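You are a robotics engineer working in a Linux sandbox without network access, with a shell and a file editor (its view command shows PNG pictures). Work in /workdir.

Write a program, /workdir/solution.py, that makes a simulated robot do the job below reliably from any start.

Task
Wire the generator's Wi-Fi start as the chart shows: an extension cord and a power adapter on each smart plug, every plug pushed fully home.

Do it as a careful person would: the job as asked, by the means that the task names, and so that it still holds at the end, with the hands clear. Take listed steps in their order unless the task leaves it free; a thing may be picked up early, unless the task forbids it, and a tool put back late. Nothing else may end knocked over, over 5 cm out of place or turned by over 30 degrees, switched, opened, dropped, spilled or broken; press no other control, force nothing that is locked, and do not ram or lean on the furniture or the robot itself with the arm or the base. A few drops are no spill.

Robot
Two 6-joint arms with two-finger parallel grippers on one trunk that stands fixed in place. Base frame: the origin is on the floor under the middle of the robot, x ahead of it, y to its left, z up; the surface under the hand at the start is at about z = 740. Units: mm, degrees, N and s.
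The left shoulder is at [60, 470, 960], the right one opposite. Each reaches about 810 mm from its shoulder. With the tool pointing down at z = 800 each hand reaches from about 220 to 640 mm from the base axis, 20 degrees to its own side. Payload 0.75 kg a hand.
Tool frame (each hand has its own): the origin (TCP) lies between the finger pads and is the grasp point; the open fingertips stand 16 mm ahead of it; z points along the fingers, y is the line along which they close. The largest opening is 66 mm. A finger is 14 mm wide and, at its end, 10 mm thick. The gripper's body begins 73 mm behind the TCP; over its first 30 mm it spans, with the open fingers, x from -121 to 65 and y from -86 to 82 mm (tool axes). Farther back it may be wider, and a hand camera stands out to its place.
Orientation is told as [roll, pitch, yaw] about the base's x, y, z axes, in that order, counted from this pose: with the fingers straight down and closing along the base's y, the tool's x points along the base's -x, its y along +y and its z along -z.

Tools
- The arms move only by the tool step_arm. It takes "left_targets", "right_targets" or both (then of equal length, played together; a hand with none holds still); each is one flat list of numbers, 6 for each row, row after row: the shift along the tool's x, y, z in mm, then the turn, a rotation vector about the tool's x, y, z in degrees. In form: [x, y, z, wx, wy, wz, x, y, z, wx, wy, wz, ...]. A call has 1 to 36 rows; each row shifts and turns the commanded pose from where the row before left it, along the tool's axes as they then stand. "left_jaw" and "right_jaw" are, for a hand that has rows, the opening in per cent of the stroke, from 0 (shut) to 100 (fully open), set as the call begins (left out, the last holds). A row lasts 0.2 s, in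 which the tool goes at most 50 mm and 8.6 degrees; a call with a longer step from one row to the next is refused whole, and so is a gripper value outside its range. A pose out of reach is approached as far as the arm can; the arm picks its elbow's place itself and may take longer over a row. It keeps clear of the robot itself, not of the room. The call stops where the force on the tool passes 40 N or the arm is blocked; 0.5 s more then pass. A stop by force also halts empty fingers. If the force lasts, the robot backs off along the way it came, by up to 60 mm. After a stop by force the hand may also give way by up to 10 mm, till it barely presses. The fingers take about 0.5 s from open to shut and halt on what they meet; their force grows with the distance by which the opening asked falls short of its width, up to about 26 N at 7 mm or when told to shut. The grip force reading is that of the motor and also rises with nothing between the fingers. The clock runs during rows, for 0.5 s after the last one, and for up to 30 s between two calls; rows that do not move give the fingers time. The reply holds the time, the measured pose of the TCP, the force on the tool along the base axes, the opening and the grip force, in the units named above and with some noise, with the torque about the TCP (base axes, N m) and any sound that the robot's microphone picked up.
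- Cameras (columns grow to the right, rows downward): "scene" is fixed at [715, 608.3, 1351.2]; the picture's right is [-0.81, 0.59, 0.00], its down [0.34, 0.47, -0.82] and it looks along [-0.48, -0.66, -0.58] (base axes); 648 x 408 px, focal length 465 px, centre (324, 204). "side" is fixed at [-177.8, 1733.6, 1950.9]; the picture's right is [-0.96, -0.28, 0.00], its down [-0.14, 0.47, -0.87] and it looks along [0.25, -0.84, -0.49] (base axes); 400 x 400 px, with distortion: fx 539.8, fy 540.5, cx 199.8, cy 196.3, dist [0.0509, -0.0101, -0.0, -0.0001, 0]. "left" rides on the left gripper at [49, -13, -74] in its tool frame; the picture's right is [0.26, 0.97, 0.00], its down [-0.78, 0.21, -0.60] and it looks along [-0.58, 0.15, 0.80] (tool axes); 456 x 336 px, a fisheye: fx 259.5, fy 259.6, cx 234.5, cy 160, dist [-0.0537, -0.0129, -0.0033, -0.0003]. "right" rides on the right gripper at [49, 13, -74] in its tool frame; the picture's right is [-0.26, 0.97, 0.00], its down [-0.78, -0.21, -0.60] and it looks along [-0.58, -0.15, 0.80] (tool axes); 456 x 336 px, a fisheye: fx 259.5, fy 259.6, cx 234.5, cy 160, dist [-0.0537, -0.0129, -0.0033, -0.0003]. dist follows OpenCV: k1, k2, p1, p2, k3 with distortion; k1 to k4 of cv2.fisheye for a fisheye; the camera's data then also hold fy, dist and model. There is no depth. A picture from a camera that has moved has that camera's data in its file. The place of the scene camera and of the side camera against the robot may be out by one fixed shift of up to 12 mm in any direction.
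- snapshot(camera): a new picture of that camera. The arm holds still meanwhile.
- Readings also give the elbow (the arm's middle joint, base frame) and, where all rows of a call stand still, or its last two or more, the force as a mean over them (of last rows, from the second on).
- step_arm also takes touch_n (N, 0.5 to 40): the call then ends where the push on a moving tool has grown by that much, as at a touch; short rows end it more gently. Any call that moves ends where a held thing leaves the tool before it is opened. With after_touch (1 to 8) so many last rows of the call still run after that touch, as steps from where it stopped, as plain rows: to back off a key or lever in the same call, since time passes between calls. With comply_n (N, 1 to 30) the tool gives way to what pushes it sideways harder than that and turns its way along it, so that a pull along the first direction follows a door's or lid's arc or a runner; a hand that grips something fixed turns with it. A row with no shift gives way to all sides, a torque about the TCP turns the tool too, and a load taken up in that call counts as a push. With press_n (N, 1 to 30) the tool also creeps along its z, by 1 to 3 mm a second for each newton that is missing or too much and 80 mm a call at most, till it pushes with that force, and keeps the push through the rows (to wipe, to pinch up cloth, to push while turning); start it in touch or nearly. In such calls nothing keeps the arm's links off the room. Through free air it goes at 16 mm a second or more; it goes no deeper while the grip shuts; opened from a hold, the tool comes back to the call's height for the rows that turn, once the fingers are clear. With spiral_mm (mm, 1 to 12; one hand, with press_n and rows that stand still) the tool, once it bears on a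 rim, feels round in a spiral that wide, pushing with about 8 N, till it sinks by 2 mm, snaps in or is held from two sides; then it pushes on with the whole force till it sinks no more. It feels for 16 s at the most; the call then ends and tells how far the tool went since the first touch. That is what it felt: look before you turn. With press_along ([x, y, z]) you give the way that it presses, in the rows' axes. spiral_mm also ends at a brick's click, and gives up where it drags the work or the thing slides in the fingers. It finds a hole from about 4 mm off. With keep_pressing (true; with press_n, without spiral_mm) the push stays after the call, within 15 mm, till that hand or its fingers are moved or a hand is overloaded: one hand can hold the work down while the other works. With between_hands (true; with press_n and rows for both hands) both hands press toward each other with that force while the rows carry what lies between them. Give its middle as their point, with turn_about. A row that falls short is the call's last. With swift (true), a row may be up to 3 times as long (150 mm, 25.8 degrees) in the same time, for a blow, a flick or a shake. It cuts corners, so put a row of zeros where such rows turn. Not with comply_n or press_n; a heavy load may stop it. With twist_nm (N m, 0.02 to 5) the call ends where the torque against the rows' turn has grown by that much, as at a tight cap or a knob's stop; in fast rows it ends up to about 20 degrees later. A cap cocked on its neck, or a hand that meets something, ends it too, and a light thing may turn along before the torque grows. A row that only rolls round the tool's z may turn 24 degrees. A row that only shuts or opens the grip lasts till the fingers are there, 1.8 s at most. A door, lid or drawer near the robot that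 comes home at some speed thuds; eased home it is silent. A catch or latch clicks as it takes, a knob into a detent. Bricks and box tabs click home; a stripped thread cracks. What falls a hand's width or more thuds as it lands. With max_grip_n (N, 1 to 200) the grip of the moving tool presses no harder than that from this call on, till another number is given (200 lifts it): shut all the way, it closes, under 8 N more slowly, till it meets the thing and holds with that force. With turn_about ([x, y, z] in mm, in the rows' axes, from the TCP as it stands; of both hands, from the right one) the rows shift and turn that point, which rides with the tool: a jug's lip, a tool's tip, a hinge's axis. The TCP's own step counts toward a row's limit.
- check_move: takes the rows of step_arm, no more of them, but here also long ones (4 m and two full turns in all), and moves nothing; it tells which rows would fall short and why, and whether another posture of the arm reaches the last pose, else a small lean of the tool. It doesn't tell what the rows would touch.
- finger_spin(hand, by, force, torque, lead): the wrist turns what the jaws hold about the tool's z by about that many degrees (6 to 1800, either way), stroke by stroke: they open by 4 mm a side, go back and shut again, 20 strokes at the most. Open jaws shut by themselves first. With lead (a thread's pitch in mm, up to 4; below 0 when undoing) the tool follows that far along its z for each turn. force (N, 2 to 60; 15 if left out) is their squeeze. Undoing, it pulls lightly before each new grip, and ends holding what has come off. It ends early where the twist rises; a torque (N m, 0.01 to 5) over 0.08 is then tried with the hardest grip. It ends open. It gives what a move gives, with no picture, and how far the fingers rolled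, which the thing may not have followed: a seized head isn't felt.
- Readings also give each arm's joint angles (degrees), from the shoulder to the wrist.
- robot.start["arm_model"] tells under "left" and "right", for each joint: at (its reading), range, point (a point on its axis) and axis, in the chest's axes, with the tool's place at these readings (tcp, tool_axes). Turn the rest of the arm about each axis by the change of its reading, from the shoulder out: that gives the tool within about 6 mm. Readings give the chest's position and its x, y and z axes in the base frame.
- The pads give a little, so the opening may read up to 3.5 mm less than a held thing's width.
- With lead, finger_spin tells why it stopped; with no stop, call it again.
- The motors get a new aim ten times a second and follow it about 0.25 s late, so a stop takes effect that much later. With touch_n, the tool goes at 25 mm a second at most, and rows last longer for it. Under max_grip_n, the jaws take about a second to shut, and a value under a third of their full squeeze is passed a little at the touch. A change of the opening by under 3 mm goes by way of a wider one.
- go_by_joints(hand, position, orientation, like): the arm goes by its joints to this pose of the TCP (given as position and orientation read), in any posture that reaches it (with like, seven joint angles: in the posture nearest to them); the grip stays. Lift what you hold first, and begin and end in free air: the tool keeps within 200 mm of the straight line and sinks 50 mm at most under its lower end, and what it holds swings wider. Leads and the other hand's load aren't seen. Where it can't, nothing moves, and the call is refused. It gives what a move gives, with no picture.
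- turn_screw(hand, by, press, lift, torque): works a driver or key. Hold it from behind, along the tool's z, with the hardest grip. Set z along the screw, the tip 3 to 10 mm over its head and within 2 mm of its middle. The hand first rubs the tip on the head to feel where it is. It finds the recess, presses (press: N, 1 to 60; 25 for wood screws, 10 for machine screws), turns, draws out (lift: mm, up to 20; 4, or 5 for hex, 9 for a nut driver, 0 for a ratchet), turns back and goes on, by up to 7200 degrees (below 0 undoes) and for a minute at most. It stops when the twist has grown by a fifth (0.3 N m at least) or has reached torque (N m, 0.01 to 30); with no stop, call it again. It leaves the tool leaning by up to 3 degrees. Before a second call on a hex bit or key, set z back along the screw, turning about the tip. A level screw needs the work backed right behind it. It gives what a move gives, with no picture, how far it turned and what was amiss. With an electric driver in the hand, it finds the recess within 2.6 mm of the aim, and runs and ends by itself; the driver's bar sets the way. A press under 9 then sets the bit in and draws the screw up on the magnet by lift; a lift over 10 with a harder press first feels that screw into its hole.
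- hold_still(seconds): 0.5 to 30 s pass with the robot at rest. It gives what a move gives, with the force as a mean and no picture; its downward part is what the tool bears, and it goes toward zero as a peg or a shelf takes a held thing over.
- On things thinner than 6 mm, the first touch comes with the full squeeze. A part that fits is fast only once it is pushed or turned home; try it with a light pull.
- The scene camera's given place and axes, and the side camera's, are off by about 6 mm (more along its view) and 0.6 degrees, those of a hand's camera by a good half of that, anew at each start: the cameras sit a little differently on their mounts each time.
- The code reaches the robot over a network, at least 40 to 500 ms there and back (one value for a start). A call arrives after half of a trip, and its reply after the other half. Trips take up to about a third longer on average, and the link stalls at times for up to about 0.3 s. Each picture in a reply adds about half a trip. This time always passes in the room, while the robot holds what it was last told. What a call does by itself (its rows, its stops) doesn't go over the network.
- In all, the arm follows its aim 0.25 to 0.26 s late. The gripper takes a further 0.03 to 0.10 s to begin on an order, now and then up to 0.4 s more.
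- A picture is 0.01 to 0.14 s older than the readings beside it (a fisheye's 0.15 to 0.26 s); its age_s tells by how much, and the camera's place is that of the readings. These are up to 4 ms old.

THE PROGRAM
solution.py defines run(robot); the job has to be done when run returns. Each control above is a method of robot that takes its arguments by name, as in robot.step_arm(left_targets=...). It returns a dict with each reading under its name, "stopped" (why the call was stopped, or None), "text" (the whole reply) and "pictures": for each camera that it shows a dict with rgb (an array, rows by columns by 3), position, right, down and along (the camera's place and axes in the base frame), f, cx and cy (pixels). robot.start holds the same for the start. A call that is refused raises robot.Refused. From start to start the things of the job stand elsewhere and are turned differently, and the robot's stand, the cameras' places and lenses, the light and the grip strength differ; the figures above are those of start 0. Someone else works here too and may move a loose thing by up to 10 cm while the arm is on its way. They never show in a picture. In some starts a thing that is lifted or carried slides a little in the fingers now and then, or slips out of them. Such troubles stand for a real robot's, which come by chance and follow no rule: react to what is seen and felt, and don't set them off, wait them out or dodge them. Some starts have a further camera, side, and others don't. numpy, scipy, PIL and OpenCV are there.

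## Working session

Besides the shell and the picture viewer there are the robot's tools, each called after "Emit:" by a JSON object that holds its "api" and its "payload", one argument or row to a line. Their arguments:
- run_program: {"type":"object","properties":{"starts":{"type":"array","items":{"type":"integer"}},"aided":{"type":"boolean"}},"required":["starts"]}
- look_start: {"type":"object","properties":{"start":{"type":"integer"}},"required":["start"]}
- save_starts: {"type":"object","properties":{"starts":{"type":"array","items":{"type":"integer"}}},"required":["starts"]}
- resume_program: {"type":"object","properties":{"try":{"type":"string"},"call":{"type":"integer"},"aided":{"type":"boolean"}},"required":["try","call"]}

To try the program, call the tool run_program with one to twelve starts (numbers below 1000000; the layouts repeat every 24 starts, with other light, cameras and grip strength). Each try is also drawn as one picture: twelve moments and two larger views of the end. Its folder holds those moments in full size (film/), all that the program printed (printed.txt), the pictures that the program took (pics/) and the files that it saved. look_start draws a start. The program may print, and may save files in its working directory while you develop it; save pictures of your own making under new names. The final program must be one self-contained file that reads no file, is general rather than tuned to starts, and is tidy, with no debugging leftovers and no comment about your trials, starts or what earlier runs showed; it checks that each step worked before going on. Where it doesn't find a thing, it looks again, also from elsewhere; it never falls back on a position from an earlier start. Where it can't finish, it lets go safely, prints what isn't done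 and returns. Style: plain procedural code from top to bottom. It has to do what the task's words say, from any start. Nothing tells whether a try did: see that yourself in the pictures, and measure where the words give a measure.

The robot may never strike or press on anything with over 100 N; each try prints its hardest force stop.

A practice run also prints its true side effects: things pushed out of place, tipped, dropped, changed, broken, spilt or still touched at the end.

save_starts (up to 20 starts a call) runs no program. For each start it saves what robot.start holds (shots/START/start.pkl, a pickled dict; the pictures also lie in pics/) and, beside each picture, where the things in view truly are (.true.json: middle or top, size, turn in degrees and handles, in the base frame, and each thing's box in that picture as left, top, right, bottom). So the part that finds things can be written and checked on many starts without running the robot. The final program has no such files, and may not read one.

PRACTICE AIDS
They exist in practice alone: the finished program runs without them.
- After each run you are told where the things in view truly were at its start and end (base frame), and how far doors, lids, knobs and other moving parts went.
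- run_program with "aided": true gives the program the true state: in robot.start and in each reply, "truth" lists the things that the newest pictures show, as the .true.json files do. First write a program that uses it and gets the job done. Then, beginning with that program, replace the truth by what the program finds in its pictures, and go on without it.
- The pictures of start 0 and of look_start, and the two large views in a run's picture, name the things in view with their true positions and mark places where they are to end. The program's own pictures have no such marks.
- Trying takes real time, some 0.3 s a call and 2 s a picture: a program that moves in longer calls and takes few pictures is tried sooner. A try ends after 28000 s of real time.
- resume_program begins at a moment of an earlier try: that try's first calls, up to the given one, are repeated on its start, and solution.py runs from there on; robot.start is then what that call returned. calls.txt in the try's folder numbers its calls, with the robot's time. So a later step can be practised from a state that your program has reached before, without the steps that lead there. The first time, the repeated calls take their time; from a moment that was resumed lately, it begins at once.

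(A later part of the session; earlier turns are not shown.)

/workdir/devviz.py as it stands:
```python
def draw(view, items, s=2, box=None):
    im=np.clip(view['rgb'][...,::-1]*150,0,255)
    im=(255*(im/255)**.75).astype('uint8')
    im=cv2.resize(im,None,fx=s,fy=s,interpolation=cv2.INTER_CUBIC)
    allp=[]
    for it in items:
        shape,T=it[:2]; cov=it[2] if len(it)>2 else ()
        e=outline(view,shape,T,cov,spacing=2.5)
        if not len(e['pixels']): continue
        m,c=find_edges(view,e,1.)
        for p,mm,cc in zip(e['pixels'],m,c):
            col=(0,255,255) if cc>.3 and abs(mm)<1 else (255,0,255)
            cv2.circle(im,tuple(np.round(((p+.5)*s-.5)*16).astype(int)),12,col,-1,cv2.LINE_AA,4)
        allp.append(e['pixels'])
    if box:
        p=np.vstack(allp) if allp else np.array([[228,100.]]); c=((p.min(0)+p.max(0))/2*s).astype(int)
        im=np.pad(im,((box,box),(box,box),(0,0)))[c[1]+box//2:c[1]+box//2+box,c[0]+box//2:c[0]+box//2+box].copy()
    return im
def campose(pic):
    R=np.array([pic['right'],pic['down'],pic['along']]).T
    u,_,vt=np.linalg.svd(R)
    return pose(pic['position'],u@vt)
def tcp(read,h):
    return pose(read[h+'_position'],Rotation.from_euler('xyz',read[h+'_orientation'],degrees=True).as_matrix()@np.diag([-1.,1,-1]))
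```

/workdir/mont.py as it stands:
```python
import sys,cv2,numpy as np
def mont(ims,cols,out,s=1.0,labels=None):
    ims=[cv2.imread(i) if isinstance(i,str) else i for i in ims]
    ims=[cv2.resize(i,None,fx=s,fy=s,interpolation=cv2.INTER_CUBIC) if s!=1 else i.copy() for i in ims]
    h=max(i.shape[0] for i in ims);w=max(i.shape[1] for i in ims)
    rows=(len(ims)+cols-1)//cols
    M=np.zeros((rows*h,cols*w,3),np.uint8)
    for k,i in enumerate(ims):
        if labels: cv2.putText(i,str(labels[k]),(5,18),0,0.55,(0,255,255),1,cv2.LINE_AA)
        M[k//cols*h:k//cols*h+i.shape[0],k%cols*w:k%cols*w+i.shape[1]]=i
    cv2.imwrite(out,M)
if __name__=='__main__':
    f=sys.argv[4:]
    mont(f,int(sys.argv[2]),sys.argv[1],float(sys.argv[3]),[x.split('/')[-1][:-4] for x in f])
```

```bash
cd /workdir && cat src/i_insert.py src/j_run.py; cat hook.py t.py mk.sh sm.sh tr.sh tips.sh ed.py
```

```text
# ---------------------------------------------------------------- plugging in
# A seat is the held thing's pose in its host's axes once it is home. The host is a box, or is held by the other hand.
# The link is the host's pose as the cameras measured it, in the axes of the hand that holds it or else of the base.

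def holders(host):
    return [hand for hand in SIDE if ARMS[hand]['holds'] == host]


def anchor(host):
    return next((tool_now(hand) for hand in holders(host)), np.eye(4))


def prong_length(hand):
    return max(solid[:, 0].max() for solid, _ in SHAPES[kind_of(ARMS[hand]['holds'])]['solids'])


def prong_tips(hand, home):
    """How deep the prongs are in, and how far off the middle."""
    return carry(inverse(home) @ held_pose(hand), (prong_length(hand), 0, 0))


def backed_off(hand, home, gap):
    """The tool's pose with the held thing this far short of home."""
    return home @ pose((-gap, 0, 0)) @ inverse(ARMS[hand]['grasp'])


def measure(hand, host, link, unsure=False):
    """Looks at the held thing and its host together; renews the grasps and returns the link."""
    hands = [hand] + holders(host)
    views = [look(looker) for looker in hands]
    shapes = [shape_of(ARMS[hand]['holds']), shape_of(host)]
    if host in FIXTURES:
        shapes[0] = {**shapes[0], 'solids': [solid for solid in shapes[0]['solids'] if solid[0][:, 0].max() < 1]}
    priors = ([inverse(held_pose(hand)) @ anchor(host) @ link]
              + [inverse(ARMS[looker]['mount']) @ ARMS[looker]['grasp'] for looker in hands])
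    starts = [pose((shift, 0, 0)) @ priors[0] for shift in ((0, -4, 4) if unsure else (0,))]
    if unsure and host in FIXTURES:
        found = refine(views[0], shapes[1], link, 28, (4, 4, 4, 2, 2, 2), covering=covers(shapes[0], priors[1]))
        starts = [inverse(priors[1]) @ found['T']]
    spreads = [(4, 3, 3, 1.5, 1.5, 1.5)] + [(1, 1, 1, *[.3 if host in FIXTURES else 2] * 3)] * len(hands)
    poses, matches = max((fit_pair(views, shapes, [start] + priors[1:], priors, spreads) for start in starts),
                         key=lambda result: sum(result[1][1::2]))
    for looker, T in zip(hands, poses[1:]):
        ARMS[looker]['grasp'] = ARMS[looker]['mount'] @ T
    link = inverse(anchor(host)) @ held_pose(hand) @ poses[0]
    astray = any(length(link[:3, 3] - ARMS[holder]['grasp'][:3, 3]) > 10 for holder in holders(host))
    if astray or min(matches[::2]) < .3 or max(matches[1::2]) < .35:
        raise Trouble(f'the {ARMS[hand]["holds"]} is not seen at the {host}')
    return link


def enter(hand, host, seat, link):
    """Lines the prongs up before their holes and slips them in with little force.
    Prongs that miss skid over the face, so the next try starts from the other side of the holes."""
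    spots_to_try = [(0, 0), (0, 0), (0, .9), (0, -.9), (.7, .3), (-.7, .3), (0, 1.8), (0, -1.8), (.7, -.7), (-.7, -.7)]
    skids = [(0, -1.2 * (host in FIXTURES))]
    for attempt in range(30):
        aside = np.clip(spots_to_try[0] - np.mean(skids, axis=0) / 2, -2.5, 2.5)
        home = anchor(host) @ link @ seat @ pose((0, *aside))
        run_up(hand, backed_off(hand, home, prong_length(hand) + (1.8 if attempt else 3.5)), home[:3, 0], attempt)
        link = measure(hand, host, link)
        home = anchor(host) @ link @ seat
        depth, *start = prong_tips(hand, home)
        if attempt > 3 and length(start - aside) > 5:
            break
        if length(start - aside) > 1 or length(angles(inverse(home) @ held_pose(hand))) > 3:
            continue
        for way, force in ((2 - depth, 5), (2, 0)):
            aims = onward(hand, pose(home[:3, 0] * way) @ tool_now(hand))
            drive({hand: aims + [aims[-1] + give(hand, home[:3, 3], force * home[:3, 0])]}, pace=1.5)
            link = measure(hand, host, link)
            depth, *end = prong_tips(hand, anchor(host) @ link @ seat)
            if depth > 1.9:
                return link
            if depth < .6:
                break
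        skids.append(np.subtract(end, start))
        spots_to_try.pop(0)
        if not spots_to_try:
            break
    raise Trouble(f'the {ARMS[hand]["holds"]} does not enter the {host}')


def push(hand, host, seat, link):
    """Pushes along the prongs, harder step by step, until they snap home."""
    braced = {holder: joints_now(holder) for holder in holders(host)}
    for force in (6, 12, 15, 18, 21, 24, 27, 30):
        home = anchor(host) @ link @ seat
        way, point = home[:3, 0], home[:3, 3]
        gap = prong_length(hand) - prong_tips(hand, home)[0]
        if 'snap' in HEARD or gap < -3:
            break
        goal = backed_off(hand, home, gap - 1)
        q = solve(hand, goal)
        aims = {holder: [aim_for(holder, joints) + give(holder, point, -force * way)]
                for holder, joints in braced.items()}
        aims[hand] = [aim_for(hand, q, np.clip((solve(hand, pose(way) @ goal) - q) / .03, -1, 1))
                      + give(hand, point, force * way)]
        drive(aims, pace=2.5)
    relax([hand, *braced])


def push_home(hand, host, seat, link):
    """Pushes until the held thing is heard or seen to be home."""
    for _ in range(2):
        push(hand, host, seat, link)
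        if 'snap' in HEARD:
            return
        link = measure(hand, host, link)
        if prong_tips(hand, anchor(host) @ link @ seat)[0] > prong_length(hand) - .3:
            return
    raise Trouble(f'the {ARMS[hand]["holds"]} does not go home in the {host}')


def insert(hand, host, seat):
    """From just before its host, puts the held thing in."""
    for holder in [hand] + holders(host):
        check_grasp(holder, .3)
    link = next((ARMS[holder]['grasp'] for holder in holders(host)), PLACES[host])
    go_straight(hand, backed_off(hand, anchor(host) @ link @ seat, prong_length(hand) + 9))
    HEARD.discard('snap')
    push_home(hand, host, seat, enter(hand, host, seat, measure(hand, host, link, True)))


def box_seat(hand, box, label):
    """Of the ways in which the held thing fits a box's socket, the one that the hand takes most freely."""
    room, points = obstacles(), hand_points(round(opening_now(hand)) + 12)
    rolls = range(0, 360, 15 if box == 'relay' else 180)
    seats = [pose((0, SOCKET_GAP * (1 if label == 'STOP' else -1), 0), turn((0, 0, roll)) @ turn((0, 90, 0)))
             for roll in rolls]

    def freedom(seat):
        poses = [backed_off(hand, PLACES[box] @ seat, gap) for gap in (9, 45)]
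        return ease(hand, poses, points, room) + min(slack(solve(hand, T)) for T in poses) / 100

    seat = max(seats, key=freedom)
    if freedom(seat) < 0:
        raise Trouble(f'the hand cannot reach {label} on the {box}')
    return seat


def leave_in_box(hand, box, seat):
    arm = ARMS[hand]
    SEATS[arm['holds']] = box, seat
    RELEASES[arm['holds']] = tool_now(hand), {key: arm[key] for key in ('holds', 'grasp', 'hold')}
    note_place(box, PLACES[box])
    let_go(hand)


def plug_into_box(name, box, label):
    hand = FIXTURES[box]
    park(OTHER[hand])
    pick(hand, name)
    seat = box_seat(hand, box, label)
    travel(hand, backed_off(hand, PLACES[box] @ seat, 40), pace=25)
    insert(hand, box, seat)
    leave_in_box(hand, box, seat)


def check_plug(name):
    """Takes hold of a plug in a box again, and pushes it home if it has come up. If it is gone, so is its seat."""
    (box, seat), (T, holding) = SEATS[name], RELEASES[name]
    hand = FIXTURES[box]
    park(OTHER[hand])
    travel(hand, T @ pose((0, 0, -45)), **jaw(hand, holding['hold'].width + 16))
    go_straight(hand, T, pace=8)
    grip(hand, 0)
    del SEATS[name]
    if opening_now(hand) < holding['hold'].width * .6:
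        raise Trouble(f'the {name} has come out of the {box}')
    ARMS[hand].update(holding)
    check_grasp(hand, .3)
    HEARD.discard('snap')
    link = measure(hand, box, PLACES[box], True)
    if prong_tips(hand, link @ seat)[0] < prong_length(hand) - 1:
        push_home(hand, box, seat, link)
    leave_in_box(hand, box, seat)


def meeting(host, seat):
    """The seat, or its upside down twin, and the tools' poses for joining what the hands hold.
    They meet low and close to where the host lay, so that a cord keeps its shape."""
    def tools(place, roll, seat):
        T = place @ pose(rotation=(roll, 0, 0))
        return {'left': T @ inverse(ARMS['left']['grasp'] @ seat), 'right': T @ inverse(ARMS['right']['grasp'])}

    roll, seat = min(product(range(0, 360, 45), (seat, seat @ pose(rotation=(180, 0, 0)))),
                     key=lambda choice: max(T[2, 2] for T in tools(np.eye(4), *choice).values()))
    room, points = obstacles(), {hand: laden_points(hand) for hand in SIDE}
    near = PLACES[host] @ seat @ pose((-35, 0, 0))
    shifts = range(-180, 181, 30)
    places = sorted(product(shifts, shifts, (0, 20, 40, 70, 100), range(54, 127, 12)),
                    key=lambda place: length((place[0], place[1], 2 * place[2], 2.5 * (place[3] - heading(near)))))
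    for least in (.7, .1):
        for x, y, z, yaw in places:
            poses = tools(pose((near[0, 3] + x, near[1, 3] + y, BENCH + 50 + z), (0, 0, yaw)), roll, seat)
            away = pose(turn((0, 0, yaw)) @ (-40, 0, 0)) @ poses['right']
            if (tethered(ARMS['right']['holds'], poses['right'] @ ARMS['right']['grasp'])
                    and ease('right', [poses['right'], away], points['right'], room, 10) > least
                    and ease('left', [poses['left']], points['left'], room, 10) > least):
                return seat, poses['left'], away
    raise Trouble('the hands have no room to meet')


def stand_by(other):
    """Lifts the right hand just clear of where the left has to go. Farther back it would run over its lead."""
    x, y, _ = tool_now('right')[:3, 3]
    edge = carry(other, hand_points(STROKE))[:, 1].min()
    travel('right', leaning((np.clip(x, 330, 500), min(y, edge - 90), BENCH + 80), 90, 35), pace=25)


def join(host, facing, name, seat):
    """Plugs a thing, with the right hand, into a host in the left, and lays both down by the smart plug."""
    park('right')
    grasp = within_reach('left', host, facing)
    park('left')
    pick('right', name)
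    stand_by(grasp_pose(host, PLACES[host], grasp))
    pick('left', host, facing)
    seat, left, right = meeting(host, seat)
    travel('left', left, pace=25)
    relax(['left'])
    travel('right', right, pace=25)
    insert('right', host, seat)
    if family(host) == 'smart plug':
        keeper, SEATS[name] = 'left', (host, seat)
    else:
        keeper, SEATS[host] = 'right', (name, inverse(seat))
    let_go(OTHER[keeper])
    if keeper == 'right':
        plug = host.replace('socket', 'plug')
        glance('left', plug, PLACES[plug][:3, 3], distance=230)
    park(OTHER[keeper])
    lay_down(keeper)


# ---------------------------------------------------------------- the job

ROUNDS = 2


def attempt_to(action, *arguments):
    try:
        action(*arguments)
    except Trouble as trouble:
        print(f'Trouble: {trouble}.')
        return False
    return True


def free_hand(hand):
    """Draws a hand back, lays down what it still holds and takes it clear."""
    if ARMS[hand]['holds'] in set(PLACES) - set(SEATS) and opening_now(hand) > 6:
        go_straight(hand, pose(-25 * held_pose(hand)[:3, 0]) @ tool_now(hand))
        lay_down(hand)
    elif ARMS[hand]['holds'] or tool_now(hand)[2, 3] < BENCH + 80:
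        let_go(hand)
    park(hand)


def recover():
    attempt_to(relax, SIDE)
    for hand in ('right', 'left'):
        if not any(attempt_to(free_hand, hand) for _ in range(3)):
            attempt_to(let_go, hand)


def check_plugs():
    """If a plug was heard to come out, goes over those in the boxes."""
    if 'pop' in HEARD:
        HEARD.discard('pop')
        for name in [name for name in RELEASES if name in SEATS]:
            if not attempt_to(check_plug, name):
                recover()


def run(robot):
    if not survey(begin(robot)):
        print('Nothing is wired: not all parts were found.')
        return
    jobs = {f'{label} barrel': (plug_into_box, f'{label} barrel', 'relay', label) for label in ('START', 'STOP')}
    chains = [('START', 'green', 'green smart plug'), ('STOP', 'orange', 'red smart plug')]
    for label, colour, smart in chains:
        jobs[f'{label} adapter'] = (join, smart, 180, f'{label} adapter', pose((-37.1, 0, 0)))
        jobs[f'{colour} socket'] = (join, f'{colour} socket', 0, smart, pose(rotation=(0, 0, 180)))
    for label, colour, _ in chains[::-1]:
        jobs[f'{colour} plug'] = (plug_into_box, f'{colour} plug', 'outlet', label)
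    for _ in range(ROUNDS):
        for name, (job, *arguments) in jobs.items():
            SNAGS.clear()
            for _ in range(3):
                if name not in SEATS and not attempt_to(job, *arguments):
                    recover()
        check_plugs()
    recover()
    missing = [name for name in jobs if name not in SEATS]
    print('Not plugged in: ' + ', '.join(missing) + '.' if missing else 'Everything is plugged in.')


# ================= development hook
import pickle, time, sys, traceback
np.set_printoptions(precision=1, suppress=True, linewidth=200)
DEV = {'call': 0, 'depth': 0, 'log': [], 'quiet': 0, 'out': open('trace.txt', 'w', buffering=1), 't0': time.time(), 'states': {}}
def note(*a): print('%4d %5.0f' % (DEV['call'], ROBOT['reply']['time'] if ROBOT else 0), ' ' * DEV['depth'], *a, file=DEV['out'])
class Spy:
    def __init__(s, r): s.r, s.start, s.Refused = r, r.start, r.Refused
    def snapshot(s, **k):
        r = s.r.snapshot(**k); DEV['call'] += 1; DEV['truth'] = r.get('truth'); return r
    def step_arm(s, **k):
        r = s.r.step_arm(**k); DEV['call'] += 1
        extra = [l for l in r['text'].split('\n') if not l.startswith(('time', 'left_', 'right_', 'chest', 'left joints', 'right joints', 'truth', 'stops so far'))]
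        if extra: note('TEXT', extra)
        if DEV.get('loud'):
            ROBOT['reply'] = r
            note('   ', *[f"{h[0]} p{tool_now(h)[:3,3]} F{np.array(r[h+'_force'])} o{r[h+'_opening']}" for h in SIDE if h + '_targets' in k])
        return r
def brief(v):
    if isinstance(v, Grasp): return 'G(%s f%d s%d t%d)' % (v.point, v.facing, v.swing, v.tilt)
    if isinstance(v, np.ndarray) and v.shape == (4, 4): return '%s/%.0f' % (v[:3, 3].round(), heading(v))
    return str(v) if isinstance(v, (str, int, bool, float, np.ndarray)) else '.'
def traced(name, loud=False, after=None):
    f = globals()[name]
    def g(*a, **k):
        note(name, *map(brief, a)); DEV['depth'] += 1; was = DEV.get('loud'); DEV['loud'] = loud or was
        try:
            r = f(*a, **k)
            if after: after(r, *a)
            return r
        except Trouble as t:
            if not hasattr(t, 'told'): note('TROUBLE', t); t.told = True
            raise
        finally: DEV['depth'] -= 1; DEV['loud'] = was
    globals()[name] = g
def plain_arms(): return pickle.loads(pickle.dumps({h: {**a, 'hold': tuple(a.get('hold') or ())} for h, a in ARMS.items()}))
def overlay(view, shape, T, cov):
    e = outline(view, shape, T, cov, spacing=2.5)
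    if len(e['pixels']):
        m, c = find_edges(view, e, 1.); view['entry']['dots'].append((np.float32(e['pixels']), (c > .3) & (abs(m) < 1)))
_look, _refine, _fit_pair, _detect = look, refine, fit_pair, detect
def look(hand, picture=None):
    view = _look(hand, picture); f = sys._getframe(1)
    tag = f.f_back.f_code.co_name if f.f_code.co_name[0] == '<' else f.f_code.co_name
    view['entry'] = {'call': DEV['call'], 'hand': hand, 'tag': tag, 'dots': [], 'joints': view['joints'], 'camera': view['camera'], 'truth': DEV.get('truth'),
                     'arms': plain_arms(), 'reply': {k: v for k, v in ROBOT['reply'].items() if k not in ('pictures', 'truth', 'arm_model')}, 'places': dict(PLACES), 'seats': dict(SEATS)}
    DEV['log'].append(view['entry']); return view
def detect(view, shape, *r):
    DEV['quiet'] += 1; R = _detect(view, shape, *r); DEV['quiet'] -= 1
    for f in R: overlay(view, shape, f['T'], view['covering'])
    return R
def refine(view, shape, guess, *a, **k):
    f = _refine(view, shape, guess, *a, **k)
    if not DEV['quiet']:
        if view['entry']['tag'] != 'measure': overlay(view, shape, f['T'], view['covering'])
        note('fit m%.2f sh%.2f' % (f['match'], f['share']), 'd', offset(inverse(guess) @ seen_pose(f)))
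    return f
def fit_pair(views, shapes, poses, priors, spreads, *a):
    P, m = _fit_pair(views, shapes, poses, priors, spreads, *a)
    for k, v in enumerate(views):
        own = P[k + 1]; oth = own @ (inverse(P[0]) if k else P[0])
        overlay(v, shapes[k], own, v['covering'] + (covers(shapes[1 - k], oth) if len(views) > 1 else [])); overlay(v, shapes[1 - k], oth, v['covering'] + covers(shapes[k], own))
        v['entry']['pair'] = (poses, priors, P)
    note('pair', np.round(m, 2).tolist(), 'dX', offset(inverse(priors[0]) @ P[0]), 'slip', *[offset(inverse(a) @ b) for a, b in zip(priors[1:], P[1:])])
    return P, m
_measure = measure
def measure(hand, host, link, *a):
    link = _measure(hand, host, link, *a); home = anchor(host) @ link @ DEV['seat']
    note('tips', prong_tips(hand, home), 'ang', angles(inverse(home) @ held_pose(hand)))
    return link
_insert = insert
def insert(hand, host, seat):
    DEV['seat'] = seat; return _insert(hand, host, seat)
def checkpoint(*a):
    DEV['states'][DEV['call']] = pickle.dumps((PLACES, SEATS, plain_arms())); note('checkpoint')
def restore(robot, folder, call):
    D = pickle.load(open(f'/workdir/runs/{folder}/log.pkl', 'rb'))
    P, S, A = pickle.loads(D['states'][call]) if call in D['states'] else [(l['places'], l['seats'], l['arms']) for l in D['log'] if l['call'] == call][0]
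    for a in A.values(): a['hold'] = a['hold'] and Grasp(*a['hold'])
    PLACES.update(P); SEATS.update(S); ARMS.update(A); DEV['call'] = call
    ROBOT.update(robot=robot, reply=robot.start)
for n in ('recover', 'find', 'fetch', 'put_down', 'let_go', 'park', 'lay_down', 'sight', 'enter', 'within_reach', 'stand_by'): traced(n)
for n in ('plug_into_box', 'join', 'pick', 'insert'): traced(n, after=checkpoint)
traced('push', True); traced('check_plug')
traced('survey', after=lambda r, *a: (note(r, ARMS['left']['bias'], ARMS['right']['bias'], *[f'{n} {brief(T)}' for n, T in PLACES.items()]), checkpoint()))
traced('take', after=lambda r, h, *a: note('opening', opening_now(h)))
traced('glance'); traced('meeting', after=lambda r, *a: note('meet', brief(r[1]), brief(r[2])))
traced('check_grasp', after=lambda r, h, *a: note('pads', carry(inverse(ARMS[h]['grasp']), (0, 0, 8)), 'lean %.0f' % np.degrees(np.arcsin(ARMS[h]['grasp'][2, 0]))))
_run_up = run_up
def run_up(hand, T, *d):
    _run_up(hand, T, *d); note('run_up miss', offset(inverse(T) @ tool_now(hand)))
_grip, _onward = grip, onward
def onward(hand, T): DEV['goal'] = T; return _onward(hand, T)
def grip(hand, opening):
    if opening == 0: note('before shutting: miss (base)', tool_now(hand)[:3, 3] - DEV['goal'][:3, 3], 'F', np.array(ROBOT['reply'][hand + '_force']))
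    _grip(hand, opening)
def developing(f):
    def g(robot):
        try: f(Spy(robot))
        except Exception: print(traceback.format_exc()[-900:])
        finally:
            note('end: real %.0f s, cpu %.0f s, mem %d' % (time.time() - DEV['t0'], time.process_time(), __import__('resource').getrusage(0).ru_maxrss / 1000))
            pickle.dump({'log': DEV['log'], 'states': DEV['states']}, open('log.pkl', 'wb'))
    return g
ROUNDS = 2
run = developing(run)
#!/bin/bash
# no arguments: the final program; else the sources with the given development files
cd /workdir; cat src/*.py "$@" > solution.py; python3 -m py_compile solution.py
#!/bin/bash
# summary of a run's traces
for d in /workdir/runs/$1_start*; do echo "== $(basename $d) $(tail -1 $d/trace.txt | sed 's/  */ /g') | $(grep -c 'heard: snap' $d/trace.txt) snaps | $(tail -1 $d/printed.txt | cut -c1-120)"; grep "TROUBLE\|heard: pop\|heard: thud" $d/trace.txt | sed 's/  */ /g; s/TROUBLE //' | cut -d' ' -f2,4- | cut -c1-80 | head -${2:-8}; done
#!/bin/bash
# tr.sh RUN FROM TO
awk -v a=$2 -v b=$3 '$1>=a && $1<=b' /workdir/runs/$1/trace.txt | grep -v "checkpoint\| sight \|within_reach\|check_grasp" | sed 's/  */ /g; s/\[ /[/g; s/ \]/]/g; s/-0\. /0 /g; s/\. / /g' | cut -d' ' -f2,4- | cut -c1-${4:-150}
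#!/bin/bash
# tips.sh RUN FROM TO : compact entry history
/workdir/tr.sh $1 $2 $3 200 | grep "pads\|tips\|TROUBLE\|insert\|take\|opening\|run_up\|heard" | sed 's/ run_up miss.*/ R/; s/ ang.*//; s/ tips//' | tr '\n' ';' | sed 's/[0-9]* R;/R /g'; echo
def edit(name,*pairs):
    p='/workdir/'+name if '.' in name else __import__('glob').glob(f'/workdir/src/{name}_*.py')[0]; s=open(p).read()
    for a,b in zip(pairs[::2],pairs[1::2]):
        assert s.count(a)==1,(p,s.count(a),a); s=s.replace(a,b)
    open(p,'w').write(s)
```

```bash
cd /workdir && cp -r src old/src_029 && ./sm.sh 029 14; cat off.py; cat s16.py; cat s20.py
```

```text
== 029_start31  901 1898 end: real 2382 s, cpu 304 s, mem 249 | 8 snaps | Everything is plugged in.
370 the orange plug is not seen at the outlet
424 the orange plug does not go home in the outlet
427 stopped in row 5 (left hand): the force on the tool passed its limit at 40 N
429 stopped in row 6 (left hand): the arm was blocked; the commanded pose is now
493 the orange plug is out of reach
528 the green plug is not seen at the outlet
547 something is in the way at the green plug
741 the orange plug does not enter the outlet
846 the orange plug does not enter the outlet
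== 029_start32  523 1336 end: real 1631 s, cpu 239 s, mem 251 | 7 snaps | Not plugged in: green socket.
191 the green socket is not where it was
223 the green socket is not where it was
255 the green socket is not where it was
495 the green socket is not where it was
507 the green socket is not where it was
517 the green socket is not where it was
== 029_start33  744 1668 end: real 2146 s, cpu 291 s, mem 248 | 8 snaps | Everything is plugged in.
54 the STOP barrel has shifted in the fingers
239 something is in the way at the red smart plug
382 something is in the way at the orange socket
566 something is in the way at the green plug
591 stopped in row 2 (left hand): the force on the tool passed its limit at 42 N
649 the green plug is out of reach
743 stopped in row 7 (left hand): the arm was blocked; the commanded pose is now
== 029_start35  824 2089 end: real 2449 s, cpu 456 s, mem 251 | 6 snaps | Not plugged in: orange plug, green plug.
26 something is in the way at the START barrel
483 the orange plug does not go home in the outlet
491 the orange plug is out of reach
556 the orange plug is nowhere to be seen
590 something is in the way at the green plug
647 the green plug is not seen at the outlet
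650 stopped in row 3 (left hand): the force on the tool passed its limit at 48 N
663 the arm fell short
705 the orange plug is nowhere to be seen
746 the orange plug is nowhere to be seen
787 the orange plug is nowhere to be seen
808 the hand does not settle over the green plug
817 the arm fell short
821 the green plug is out of reach
== 029_start36  474 1036 end: real 1398 s, cpu 200 s, mem 251 | 8 snaps | Everything is plugged in.
339 something is in the way at the orange plug
== 029_start37  854 1898 end: real 2499 s, cpu 397 s, mem 249 | 8 snaps | Not plugged in: orange plug.
309 the STOP adapter does not enter the red smart plug
557 the orange plug is not seen at the outlet
579 the orange plug is not seen in the fingers
582 TEXT ['heard: pop']
627 the orange plug is nowhere to be seen
675 the STOP barrel has come out of the relay
770 the orange plug is nowhere to be seen
811 the orange plug is nowhere to be seen
852 the orange plug is nowhere to be seen
import pickle,json,glob,time,sys,types
exec(''.join(open(f).read() for f in sorted(glob.glob('/workdir/src/*.py'))))
exec(open('/workdir/devviz.py').read())
from mont import mont
np.set_printoptions(precision=2, suppress=True, linewidth=170)
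NAME={'short orange cord socket':'orange socket','short orange cord plug':'orange plug','short green cord socket':'green socket','short green cord plug':'green plug','power adapter':'adapter','barrel plug':'barrel','green taped smart plug':'green smart plug','red taped smart plug':'red smart plug'}
def truth_pose(t):
    n=t['name']; c=np.array(t['centre'],float)
    if 'smart' in n: return pose(c,(0,0,t['yaw']-90))@pose((10.9,-5.1,0))
    d=10.5 if 'barrel' in n else 15.8 if 'adapter' in n else 25.8 if 'socket' in n else 18.2
    return pose(c,(0,0,t['yaw']+90))@pose((d,0,0))
def truths(s):
    TR={}
    for k in (s%24,s%24+24):
        for f in glob.glob(f'/workdir/shots/{k}/pics/*.true.json') if k==s or s>39 else []:
            for t in json.load(open(f))['things']: TR[t['name'],tuple(t['centre'])]=t
    return list(TR.values())
def fake(s):
    return begin(types.SimpleNamespace(start=pickle.load(open(f'/workdir/shots/{s}/start.pkl','rb'))))
def errors(s):
    out={}
    for n,W in PLACES.items():
        C=[truth_pose(t) for t in truths(s) if NAME.get(t['name'])==kind_of(n)]
        if C: T=min(C,key=lambda T:length(T[:3,3]-W[:3,3])); out[n]=np.r_[W[:3,3]-T[:3,3],wrap(heading(W)-heading(T))].round(1)
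    return out
def layouts(): return {**pickle.load(open('/workdir/lay0.pkl','rb')),**pickle.load(open('/workdir/lay1.pkl','rb'))}
def topview(P,sc=.42,extra=()):
    im=np.full((int(620*sc),int(1050*sc),3),235,np.uint8); px=lambda p:np.int32(np.c_[(500-p[:,1])*sc,(800-p[:,0])*sc])
    for n,T in P.items():
        col=(0,140,255) if 'orange' in n else (0,0,255) if 'red' in n else (0,140,0) if 'green' in n else (0,0,0) if ' ' in n else (150,150,150)
        for sol,m in SHAPES[kind_of(n)]['solids']: cv2.fillConvexPoly(im,cv2.convexHull(px(carry(T,sol))),col)
    for pts,col in extra:
        for p in px(pts): cv2.circle(im,tuple(p),1,col,-1)
    cv2.rectangle(im,(0,0),im.shape[1::-1],(0,0,0)); return im
def runlog(run):
    d=glob.glob('/workdir/runs/'+run)[0]; L=pickle.load(open(d+'/log.pkl','rb'))['log']
    F={h:sorted(glob.glob(f'{d}/pics/*_{h}.png'),key=lambda f:int(f.split('/')[-1].split('_')[0]))[L[0]['tag']!='begin' and glob.glob(f'{d}/pics/000_{h}.png')!=[]:] for h in SIDE}
    for l in L: l['file']=F[l['hand']].pop(0) if F[l['hand']] else None
    return L
def picture(l):
    p=json.load(open(l['file'][:-3]+'json')); p['rgb']=cv2.imread(l['file'])[...,::-1]; return p
def revisit(l,arms=True):
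    ROBOT['reply']=l['reply']
    if arms:
        ARMS.update(pickle.loads(pickle.dumps(l['arms']))); PLACES.clear(); PLACES.update(l['places']); SEATS.clear(); SEATS.update(l['seats'])
        for a in ARMS.values(): a['hold']=a['hold'] and Grasp(*a['hold'])
    return look(l['hand'],picture(l))
exec(open('off.py').read())
L=layouts(); fake(0)
TOOL={}; row=[]
PARK={h:leaning((330, 330 * SIDE[h], 930), -90 * SIDE[h], 35) for h in SIDE}
def tool_now(h): return TOOL[h]
def opening_now(h): return ARMS[h]['hold'].width if ARMS[h]['holds'] else 66
def travel(h,T,*a,**k): TOOL[h]=T
def find(*a): pass
def glance(*a,**k): pass
def relax(*a): pass
def check_grasp(*a): pass
def insert(hand,host,seat): TOOL[hand]=backed_off(hand,anchor(host)@next((ARMS[h]['grasp'] for h in holders(host)),PLACES[host])@seat,0)
def take(h,n,g,working):
    TOOL[h]=grasp_pose(n,PLACES[n],g); ARMS[h].update(holds=n,grasp=inverse(grasp_pose(n,PLACES[n],g._replace(swing=0)))@PLACES[n],hold=g._replace(swing=0))
    if not working: row.append('fetch %s %s'%(h[0],n))
    elif grasp_ease(h,n,PLACES[n],g,obstacles([n]))<=0: row.append('nudge '+n)
def put_down(h,T):
    n=ARMS[h]['holds']; d=length(T[:2,3]-PLACES[n][:2,3])
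    if d>50: row.append('(%s by %d)'%(n,d))
    note_place(n,T); ARMS[h]['holds']=None
def let_go(h): ARMS[h]['holds']=None
_m=meeting
def meeting(host,seat):
    r=_m(host,seat); T=r[1]@ARMS['left']['grasp']; d=T[:3,3]-PLACES[host][:3,3]
    if 'socket' in host and (length(d[:2])>70 or d[2]>65): row.append('meet %s %s'%(host,d.round()))
    return r
ims=[]
for s in eval(sys.argv[1]):
    t0=time.time()
    PLACES.clear(); SEATS.clear(); PLACES.update(L[s][0]); PLACES.setdefault('outlet',pose((0,522,.7))@PLACES['relay']); row.clear(); TOOL.update(PARK)
    for a in ARMS.values(): a['holds']=None
    a=topview(PLACES,.3)
    jobs = {f'{label} barrel': (plug_into_box, f'{label} barrel', 'relay', label) for label in ('START', 'STOP')}
    chains = [('START', 'green', 'green smart plug'), ('STOP', 'orange', 'red smart plug')]
    for label, colour, smart in chains:
        jobs[f'{label} adapter'] = (join, smart, 180, f'{label} adapter', pose((-37.1, 0, 0)))
        jobs[f'{colour} socket'] = (join, f'{colour} socket', 0, smart, pose(rotation=(0, 0, 180)))
    for label, colour, _ in chains[::-1]:
        jobs[f'{colour} plug'] = (plug_into_box, f'{colour} plug', 'outlet', label)
    for n,(j,*r) in jobs.items():
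        try: j(*r)
        except Trouble as t:
            row.append('**%s**'%t)
            for x in ARMS.values(): x['holds']=None
        TOOL.update(PARK)
    print(s,'%.0fs'%(time.time()-t0),'; '.join(row).replace(' smart plug','S').replace('orange','or'),flush=True)
    ims.append(np.vstack([a,topview(PLACES,.3)]))
pickle.dump(ims,open('/tmp/ims%s.pkl'%sys.argv[2],'wb'))
import re,glob,sys,numpy as np
# pushes at entry: start -> end, by kind of host
np.set_printoptions(precision=1,suppress=True,linewidth=200)
want=sys.argv[2]
for f in sorted(glob.glob('runs/'+sys.argv[1]+'*/trace.txt')):
    cur=None; pads=[]
    for l in open(f):
        w=l.split()
        if w[2]=='pads': pads.append(np.array(re.findall(r'\[(.*?)\]',l)[0].split(),float))
        if w[2]=='enter' and want in l: cur=[]; last=None; ru=False; c0=int(w[0]); head=f[6:8]+'/'+f[14:16].strip('/')+':'+w[0]+(' dpad%s'%(pads[-1]-pads[-2]) if w[4] in('outlet','relay') else '')
        elif cur is not None and w[2] in('push_home','push','TROUBLE'): print(head,'n%d'%(int(w[0])-c0),' '.join(cur[:5]+['..']*(len(cur)>6)+cur[5:][-1:]),'FAIL' if w[2]=='TROUBLE' else ''); cur=None
        if w[2]=='run_up': ru=True
        if w[2]=='tips' and cur is not None:
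            v=np.array(re.findall(r'\[(.*?)\]',l)[0].split(),float)
            if not ru and last is not None: cur.append('(%.1f,%.1f>%.1f|%.1f,%.1f)'%(*last[1:],*v))
            last=v; ru=False
```

```bash
cd /workdir && grep -n "push \|plug_into_box\|join " runs/029_start37/trace.txt | sed 's/  */ /g' | cut -c1-100
```

```text
6: 18 96 plug_into_box START barrel relay START
42: 40 147 push right relay [ 0. -31. 0.]/-120 [ 603. -275. 779.]/-0
51: 46 160 plug_into_box STOP barrel relay STOP
94: 74 216 push right relay [ 0. 31. 0.]/165 [ 604. -274. 779.]/0
102: 79 227 join green smart plug 180 START adapter [-37. 0. 0.]/0
169: 125 320 push right green smart plug [-37. 0. 0.]/0 [-13. -3. -5.]/-180
184: 138 350 join green socket 0 green smart plug [0. 0. 0.]/180
248: 181 429 push right green socket [0. 0. 0.]/180 [11. 3. 18.]/0
264: 198 481 join red smart plug 180 STOP adapter [-37. 0. 0.]/0
407: 322 719 join red smart plug 180 STOP adapter [-37. 0. 0.]/0
531: 426 896 push right red smart plug [-37. 0. 0.]/0 [-15. -3. -4.]/-180
546: 439 930 join orange socket 0 red smart plug [0. 0. 0.]/180
616: 487 1014 push right orange socket [0. 0. 0.]/180 [12. 2. 19.]/-1
632: 502 1049 plug_into_box orange plug outlet STOP
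698: 547 1139 push left outlet [ 0. 31. 0.]/180 [609. 250. 782.]/0
716: 563 1170 plug_into_box orange plug outlet STOP
751: 587 1237 plug_into_box orange plug outlet STOP
789: 628 1346 plug_into_box green plug outlet START
829: 652 1393 push left outlet [ 0. -31. 0.]/180 [607. 250. 781.]/0
871: 686 1480 plug_into_box STOP barrel relay STOP
921: 723 1573 push right relay [ 0. 31. 0.]/165 [ 604. -274. 779.]/-0
930: 729 1585 plug_into_box orange plug outlet STOP
968: 771 1694 plug_into_box orange plug outlet STOP
1006: 812 1796 plug_into_box orange plug outlet STOP
```

```bash
cd /workdir && ./tr.sh 029_start37 502 590 170; echo; ./tr.sh 029_start37 640 668 170
```

```text
502 plug_into_box orange plug outlet STOP
502 park right
503 pick left orange plug
503 find left orange plug
503 glance left orange plug [519.9 128.4 750.5] 0 200
505 take left orange plug G((-14, 0) f0 s0 t32) True
507 fit m0.94 sh1.00 d [-0.1 1.5 1.9 -0.7 -0.8 0.6]
508 run_up miss [-0.8 -0.5 0.7 0.1 -0.3 -0.]
509 fit m0.92 sh1.00 d [-0.2 0.4 2.4 -1.6 -0.6 -0.1]
510 before shutting: miss (base) [-1.4 -2.5 1.4] F [-5.1 2.7 2.9]
512 opening 25.5
513 fit m0.86 sh0.76 d [-3.3 0 0.6 0.2 -0.3 0.4]
513 pads [-12 0.1 1.5] lean 32
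514 insert left outlet [0 31 0.]/180
515 fit m0.40 sh0.77 d [0.5 0.4 1.5 0.2 0.3 0.3]
515 pads [-12.5 -0.2 -0.1] lean 32
517 fit m0.70 sh0.70 d [3 1 3.2 0.1 -0.2 0.8]
517 pair [0.68, 0.7] dX [1.6 0.8 2.3 0.1 -0.3 0.7] slip [-0.9 -0.3 -1.4 0 -0.1 0.1]
517 tips [-4.1 3.3 4.] ang [1 -1.4 1.1]
517 enter left outlet [0 31 0.]/180 [609 250 782.]/0
518 run_up miss [3.2 -1.1 -0.7 0.5 1 -0.8]
519 pair [0.72, 0.69] dX [0.1 0.1 0.2 0 0 0.] slip [0 0 -0.2 0 0 0.]
519 tips [-0.8 1.7 3.5] ang [0 -1 1.]
520 run_up miss [1.4 -0.6 0.5 0.1 0.2 0.2]
521 pair [0.71, 0.7] dX [-0.3 -0.2 -0.1 0 0 -0.1] slip [0 0 -0.1 0 0 0.]
521 tips [-0.5 0.3 0.8] ang [0.1 -0.2 -0.1]
523 pair [0.71, 0.69] dX [-0.1 0.1 0.1 0 0 -0.] slip [0 0 0 0 0 0.]
523 tips [0.5 0.2 -1.1] ang [-0.1 0.3 0.]
524 run_up miss [0.7 0.6 2.1 0 0.2 -0.1]
525 pair [0.7, 0.7] dX [0.5 0.2 0.2 0 0.1 0.1] slip [0.1 0.1 0.4 0 0 0.]
525 tips [0.1 -0.4 -0.1] ang [0 -0.1 0.1]
527 pair [0.69, 0.7] dX [0.2 0.1 0.1 0 0.1 -0.] slip [0 0 0.1 0 0 0.]
527 tips [0.3 -0.1 -0.5] ang [-0.2 0.3 0.3]
528 run_up miss [0.7 0.4 1.8 -0.2 0 0.2]
529 pair [0.69, 0.7] dX [-0.1 -0.1 0 0.1 -0.1 0.1] slip [0 0 0 0 0 0.]
529 tips [-0.3 -0.7 0.2] ang [0 0 -0.2]
530 run_up miss [-1.7 -0.9 -0.9 0.4 -0.1 -0.1]
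531 pair [0.69, 0.7] dX [-0.1 0.1 0.2 0 0.1 -0.] slip [0 0.1 0 0 0 0.]
531 tips [-3.5 1.2 1.3] ang [0.2 0.1 0.3]
532 run_up miss [-0.6 -0.6 -1.1 0.2 -0.1 -0.1]
533 pair [0.69, 0.7] dX [0.1 -0.1 -0.2 0 -0.1 -0.] slip [0 0 0 0 0 0.]
533 tips [-3.2 0.7 2.2] ang [0 0.1 0.2]
535 pair [0.68, 0.7] dX [0 0.1 0 0.1 0.1 0.1] slip [0 0 0 0 0 0.]
535 tips [0.4 0.3 0.6] ang [0 0.6 0.]
536 run_up miss [0.8 0.3 -0.8 -0.1 0.2 0.2]
537 pair [0.68, 0.72] dX [0 0 0.1 0 0 -0.1] slip [0 0 0 0 0 -0.]
537 tips [-1.4 -0.3 1.] ang [0 -0.2 -0.3]
538 run_up miss [0.1 -0.2 -0.4 0 0 0.1]
539 pair [0.69, 0.7] dX [0 -0.3 -0.1 0 0 0.] slip [0 0 0.1 0 0 -0.]
539 tips [-2 0 0.2] ang [0.1 0 -0.1]
541 pair [0.67, 0.7] dX [0.2 0.2 -0.2 0 0.1 -0.] slip [0 0 -0.1 0 0 0.]
541 tips [0.1 0.4 -0.7] ang [-0.2 0.5 0.3]
542 run_up miss [-0.4 1.8 1.3 -0.4 -0.4 -0.2]
543 pair [0.68, 0.71] dX [-0.4 0 0.2 0 -0.1 0.] slip [0 0 0 0 0 -0.]
543 tips [-1.3 -1.2 -1.] ang [-0.4 0.3 -0.1]
544 run_up miss [-0.4 0.1 -0.2 0.2 0 -0.1]
545 pair [0.69, 0.7] dX [0 0.1 0.1 0 0 -0.1] slip [0 0 0 0 0 -0.]
545 tips [-2.2 0.8 0.9] ang [0.1 0 0.2]
547 pair [0.71, 0.69] dX [0 -0.1 -0.2 0 0 0.] slip [0 0 0.1 0 0 0.]
547 tips [3.6 0.4 0.6] ang [0 0.2 0.1]
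547 push left outlet [0 31 0.]/180 [609 250 782.]/0
548 l p[600 280.6 807.6] F[-3.7 1.2 7.4] o25.5
549 l p[600 280.6 804.1] F[2.6 -0.3 8.2] o25.5
550 l p[599.9 280.5 803.2] F[2.7 -2.3 12.2] o25.5
551 l p[600 280.7 802.8] F[-1 0.9 15.7] o25.5
552 l p[600.2 280.7 802.1] F[0.3 0 17.3] o25.5
553 l p[600.1 280.8 801.7] F[1.8 0.1 18.9] o25.5
554 l p[600.1 281 801.3] F[7.4 -1.7 17.4] o25.5
555 l p[599.8 281.4 800.5] F[11.5 -3.6 17.8] o25.5
556 l p[599.8 280.3 799.4] F[1.6 -1.9 0.5] o25.5
557 pair [0.56, 0.28] dX [-0.5 -0.9 -1.5 1 0.5 0.2] slip [-0.2 0 0 0 0 -0.]
557 TROUBLE the orange plug is not seen at the outlet
557 recover
558 park right
559 TEXT ['stopped in row 5 (left hand): the force on the tool passed its limit at 42 N (the readings are from after the stop); the commanded pose is now the measured one
560 TEXT ['stopped in row 5 (left hand): the force on the tool passed its limit at 40 N (the readings are from after the stop); the commanded pose is now the measured one
561 TEXT ['stopped in row 5 (left hand): the force on the tool passed its limit at 40 N (the readings are from after the stop); the commanded pose is now the measured one
561 let_go left
563 plug_into_box orange plug outlet STOP
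563 park right
563 pick left orange plug
563 find left orange plug
563 glance left orange plug [605.7 280 798.4] 0 200
565 take left orange plug G((-14, 0) f0 s0 t35) True
567 fit m0.65 sh1.00 d [-2.2 0.1 4.6 5.1 1.5 6.5]
568 run_up miss [-4.2 -4.5 -2.3 0.2 -0.9 1.2]
569 fit m0.63 sh1.00 d [-1 1.2 3.1 -1 0.4 -0.3]
570 run_up miss [-1.9 -2 -1.6 0.1 -0.4 0.6]
571 fit m0.63 sh1.00 d [-0.3 -0.1 2.5 1.5 0.8 0.8]
572 run_up miss [-1.5 -1.2 -0.4 0.2 -0.4 0.4]
573 fit m0.62 sh1.00 d [-0.4 0.8 2.7 -0.2 -0.1 0.1]
574 before shutting: miss (base) [1.5 -0.6 3.1] F [2.4 2.2 3.6]
576 opening 26.0
577 fit m0.53 sh0.78 d [-1 -0.4 0.9 -0.1 -0.5 -0.8]
577 pads [-14.4 0.2 1.3] lean 35
578 insert left outlet [0 31 0.]/180
579 fit m0.11 sh0.79 d [2.4 0.5 -0.5 0 -0.2 -0.1]
579 TROUBLE the orange plug is not seen in the fingers
579 recover
580 park right
581 lay_down left
581 put_down left [517 319 750.]/17
582 TEXT ['heard: pop']
583 let_go left
585 park left
587 plug_into_box orange plug outlet STOP
587 park right
587 pick left orange plug
587 find left orange plug
587 glance left orange plug [516.6 314.5 774.3] 0 200
589 glance left orange plug [516.6 314.5 774.3] -50 270

640 fit m0.80 sh0.78 d [0 -0.1 -0.7 -0.3 0.8 -0.2]
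640 pads [-16 0 2.6] lean 44
641 insert left outlet [0 -31 0.]/180
642 fit m0.53 sh0.77 d [0.1 0.1 -0.1 -0.3 -0.1 0.5]
642 pads [-16.1 0.1 2.8] lean 44
644 fit m0.63 sh0.72 d [1.5 0.9 3.1 -0.1 0 0.5]
644 pair [0.75, 0.63] dX [1.6 1 3.1 -0.1 0 0.4] slip [-0.1 0 0.1 0 0 0.]
644 tips [-7.5 5.6 2.5] ang [1.1 0.3 -0.5]
644 enter left outlet [0 -31 0.]/180 [607 250 781.]/0
645 run_up miss [1.4 -4.8 -1.8 0 0 1.]
646 pair [0.73, 0.63] dX [0.2 0.1 -0.2 0.1 0 0.] slip [0 0 0 0 0 0.]
646 tips [-3.9 4.5 3.1] ang [0.7 0.1 -0.6]
647 run_up miss [-1.2 -1.5 -0.4 0.6 0 0.1]
648 pair [0.72, 0.61] dX [0.1 0 0 0 0 -0.1] slip [0 0 0 0 0 0.]
648 tips [-2.9 1.8 0.1] ang [0.5 0.1 0.3]
649 run_up miss [0.4 0 -0.2 -0.3 -0.1 0.2]
650 pair [0.71, 0.59] dX [-0.2 -0.1 0 0.1 0 0.1] slip [0 0 0.1 0 0 -0.]
650 tips [-1.7 -0.3 0.8] ang [0 0.2 -0.3]
652 pair [0.69, 0.58] dX [0.1 0.3 0.2 0 0.1 -0.] slip [0.1 0 0.1 0 0 -0.]
652 tips [3.5 -0.1 -0.5] ang [-0.2 0.2 0.2]
652 push left outlet [0 -31 0.]/180 [607 250 781.]/0
653 l p[599.4 218.8 812.7] F[1.3 -0.4 7.8] o25.7
654 l p[599.3 219 808.8] F[3.2 -1.4 9.8] o25.7
655 l p[599.7 219.2 807.7] F[1.6 -0.2 14.5] o25.7
656 l p[600 219.3 806.9] F[1 0.6 17.9] o25.7
657 l p[600 219.3 806.7] F[0.8 -0.4 19.2] o25.7
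658 l p[599.4 219.7 806.3] F[5.4 -1.7 17.4] o25.7
659 l p[599.3 219.4 804.6] F[5.8 -3.9 21.1] o25.7
660 TEXT ['heard: snap']
660 l p[599.2 219.5 804.1] F[9.1 -3.3 20.9] o25.7
661 l p[599.3 218.9 803.5] F[2.2 -1 -0.3] o25.7
661 let_go left
663 check_plug START barrel
663 park left
666 before shutting: miss (base) [1 -529.4 -21.9] F [-1.7 -0.1 1.]
668 fit m0.65 sh0.53 d [-4.5 0.4 1.4 0.3 0.3 0.8]
668 pads [-10.5 -0.3 2.3] lean 35
```

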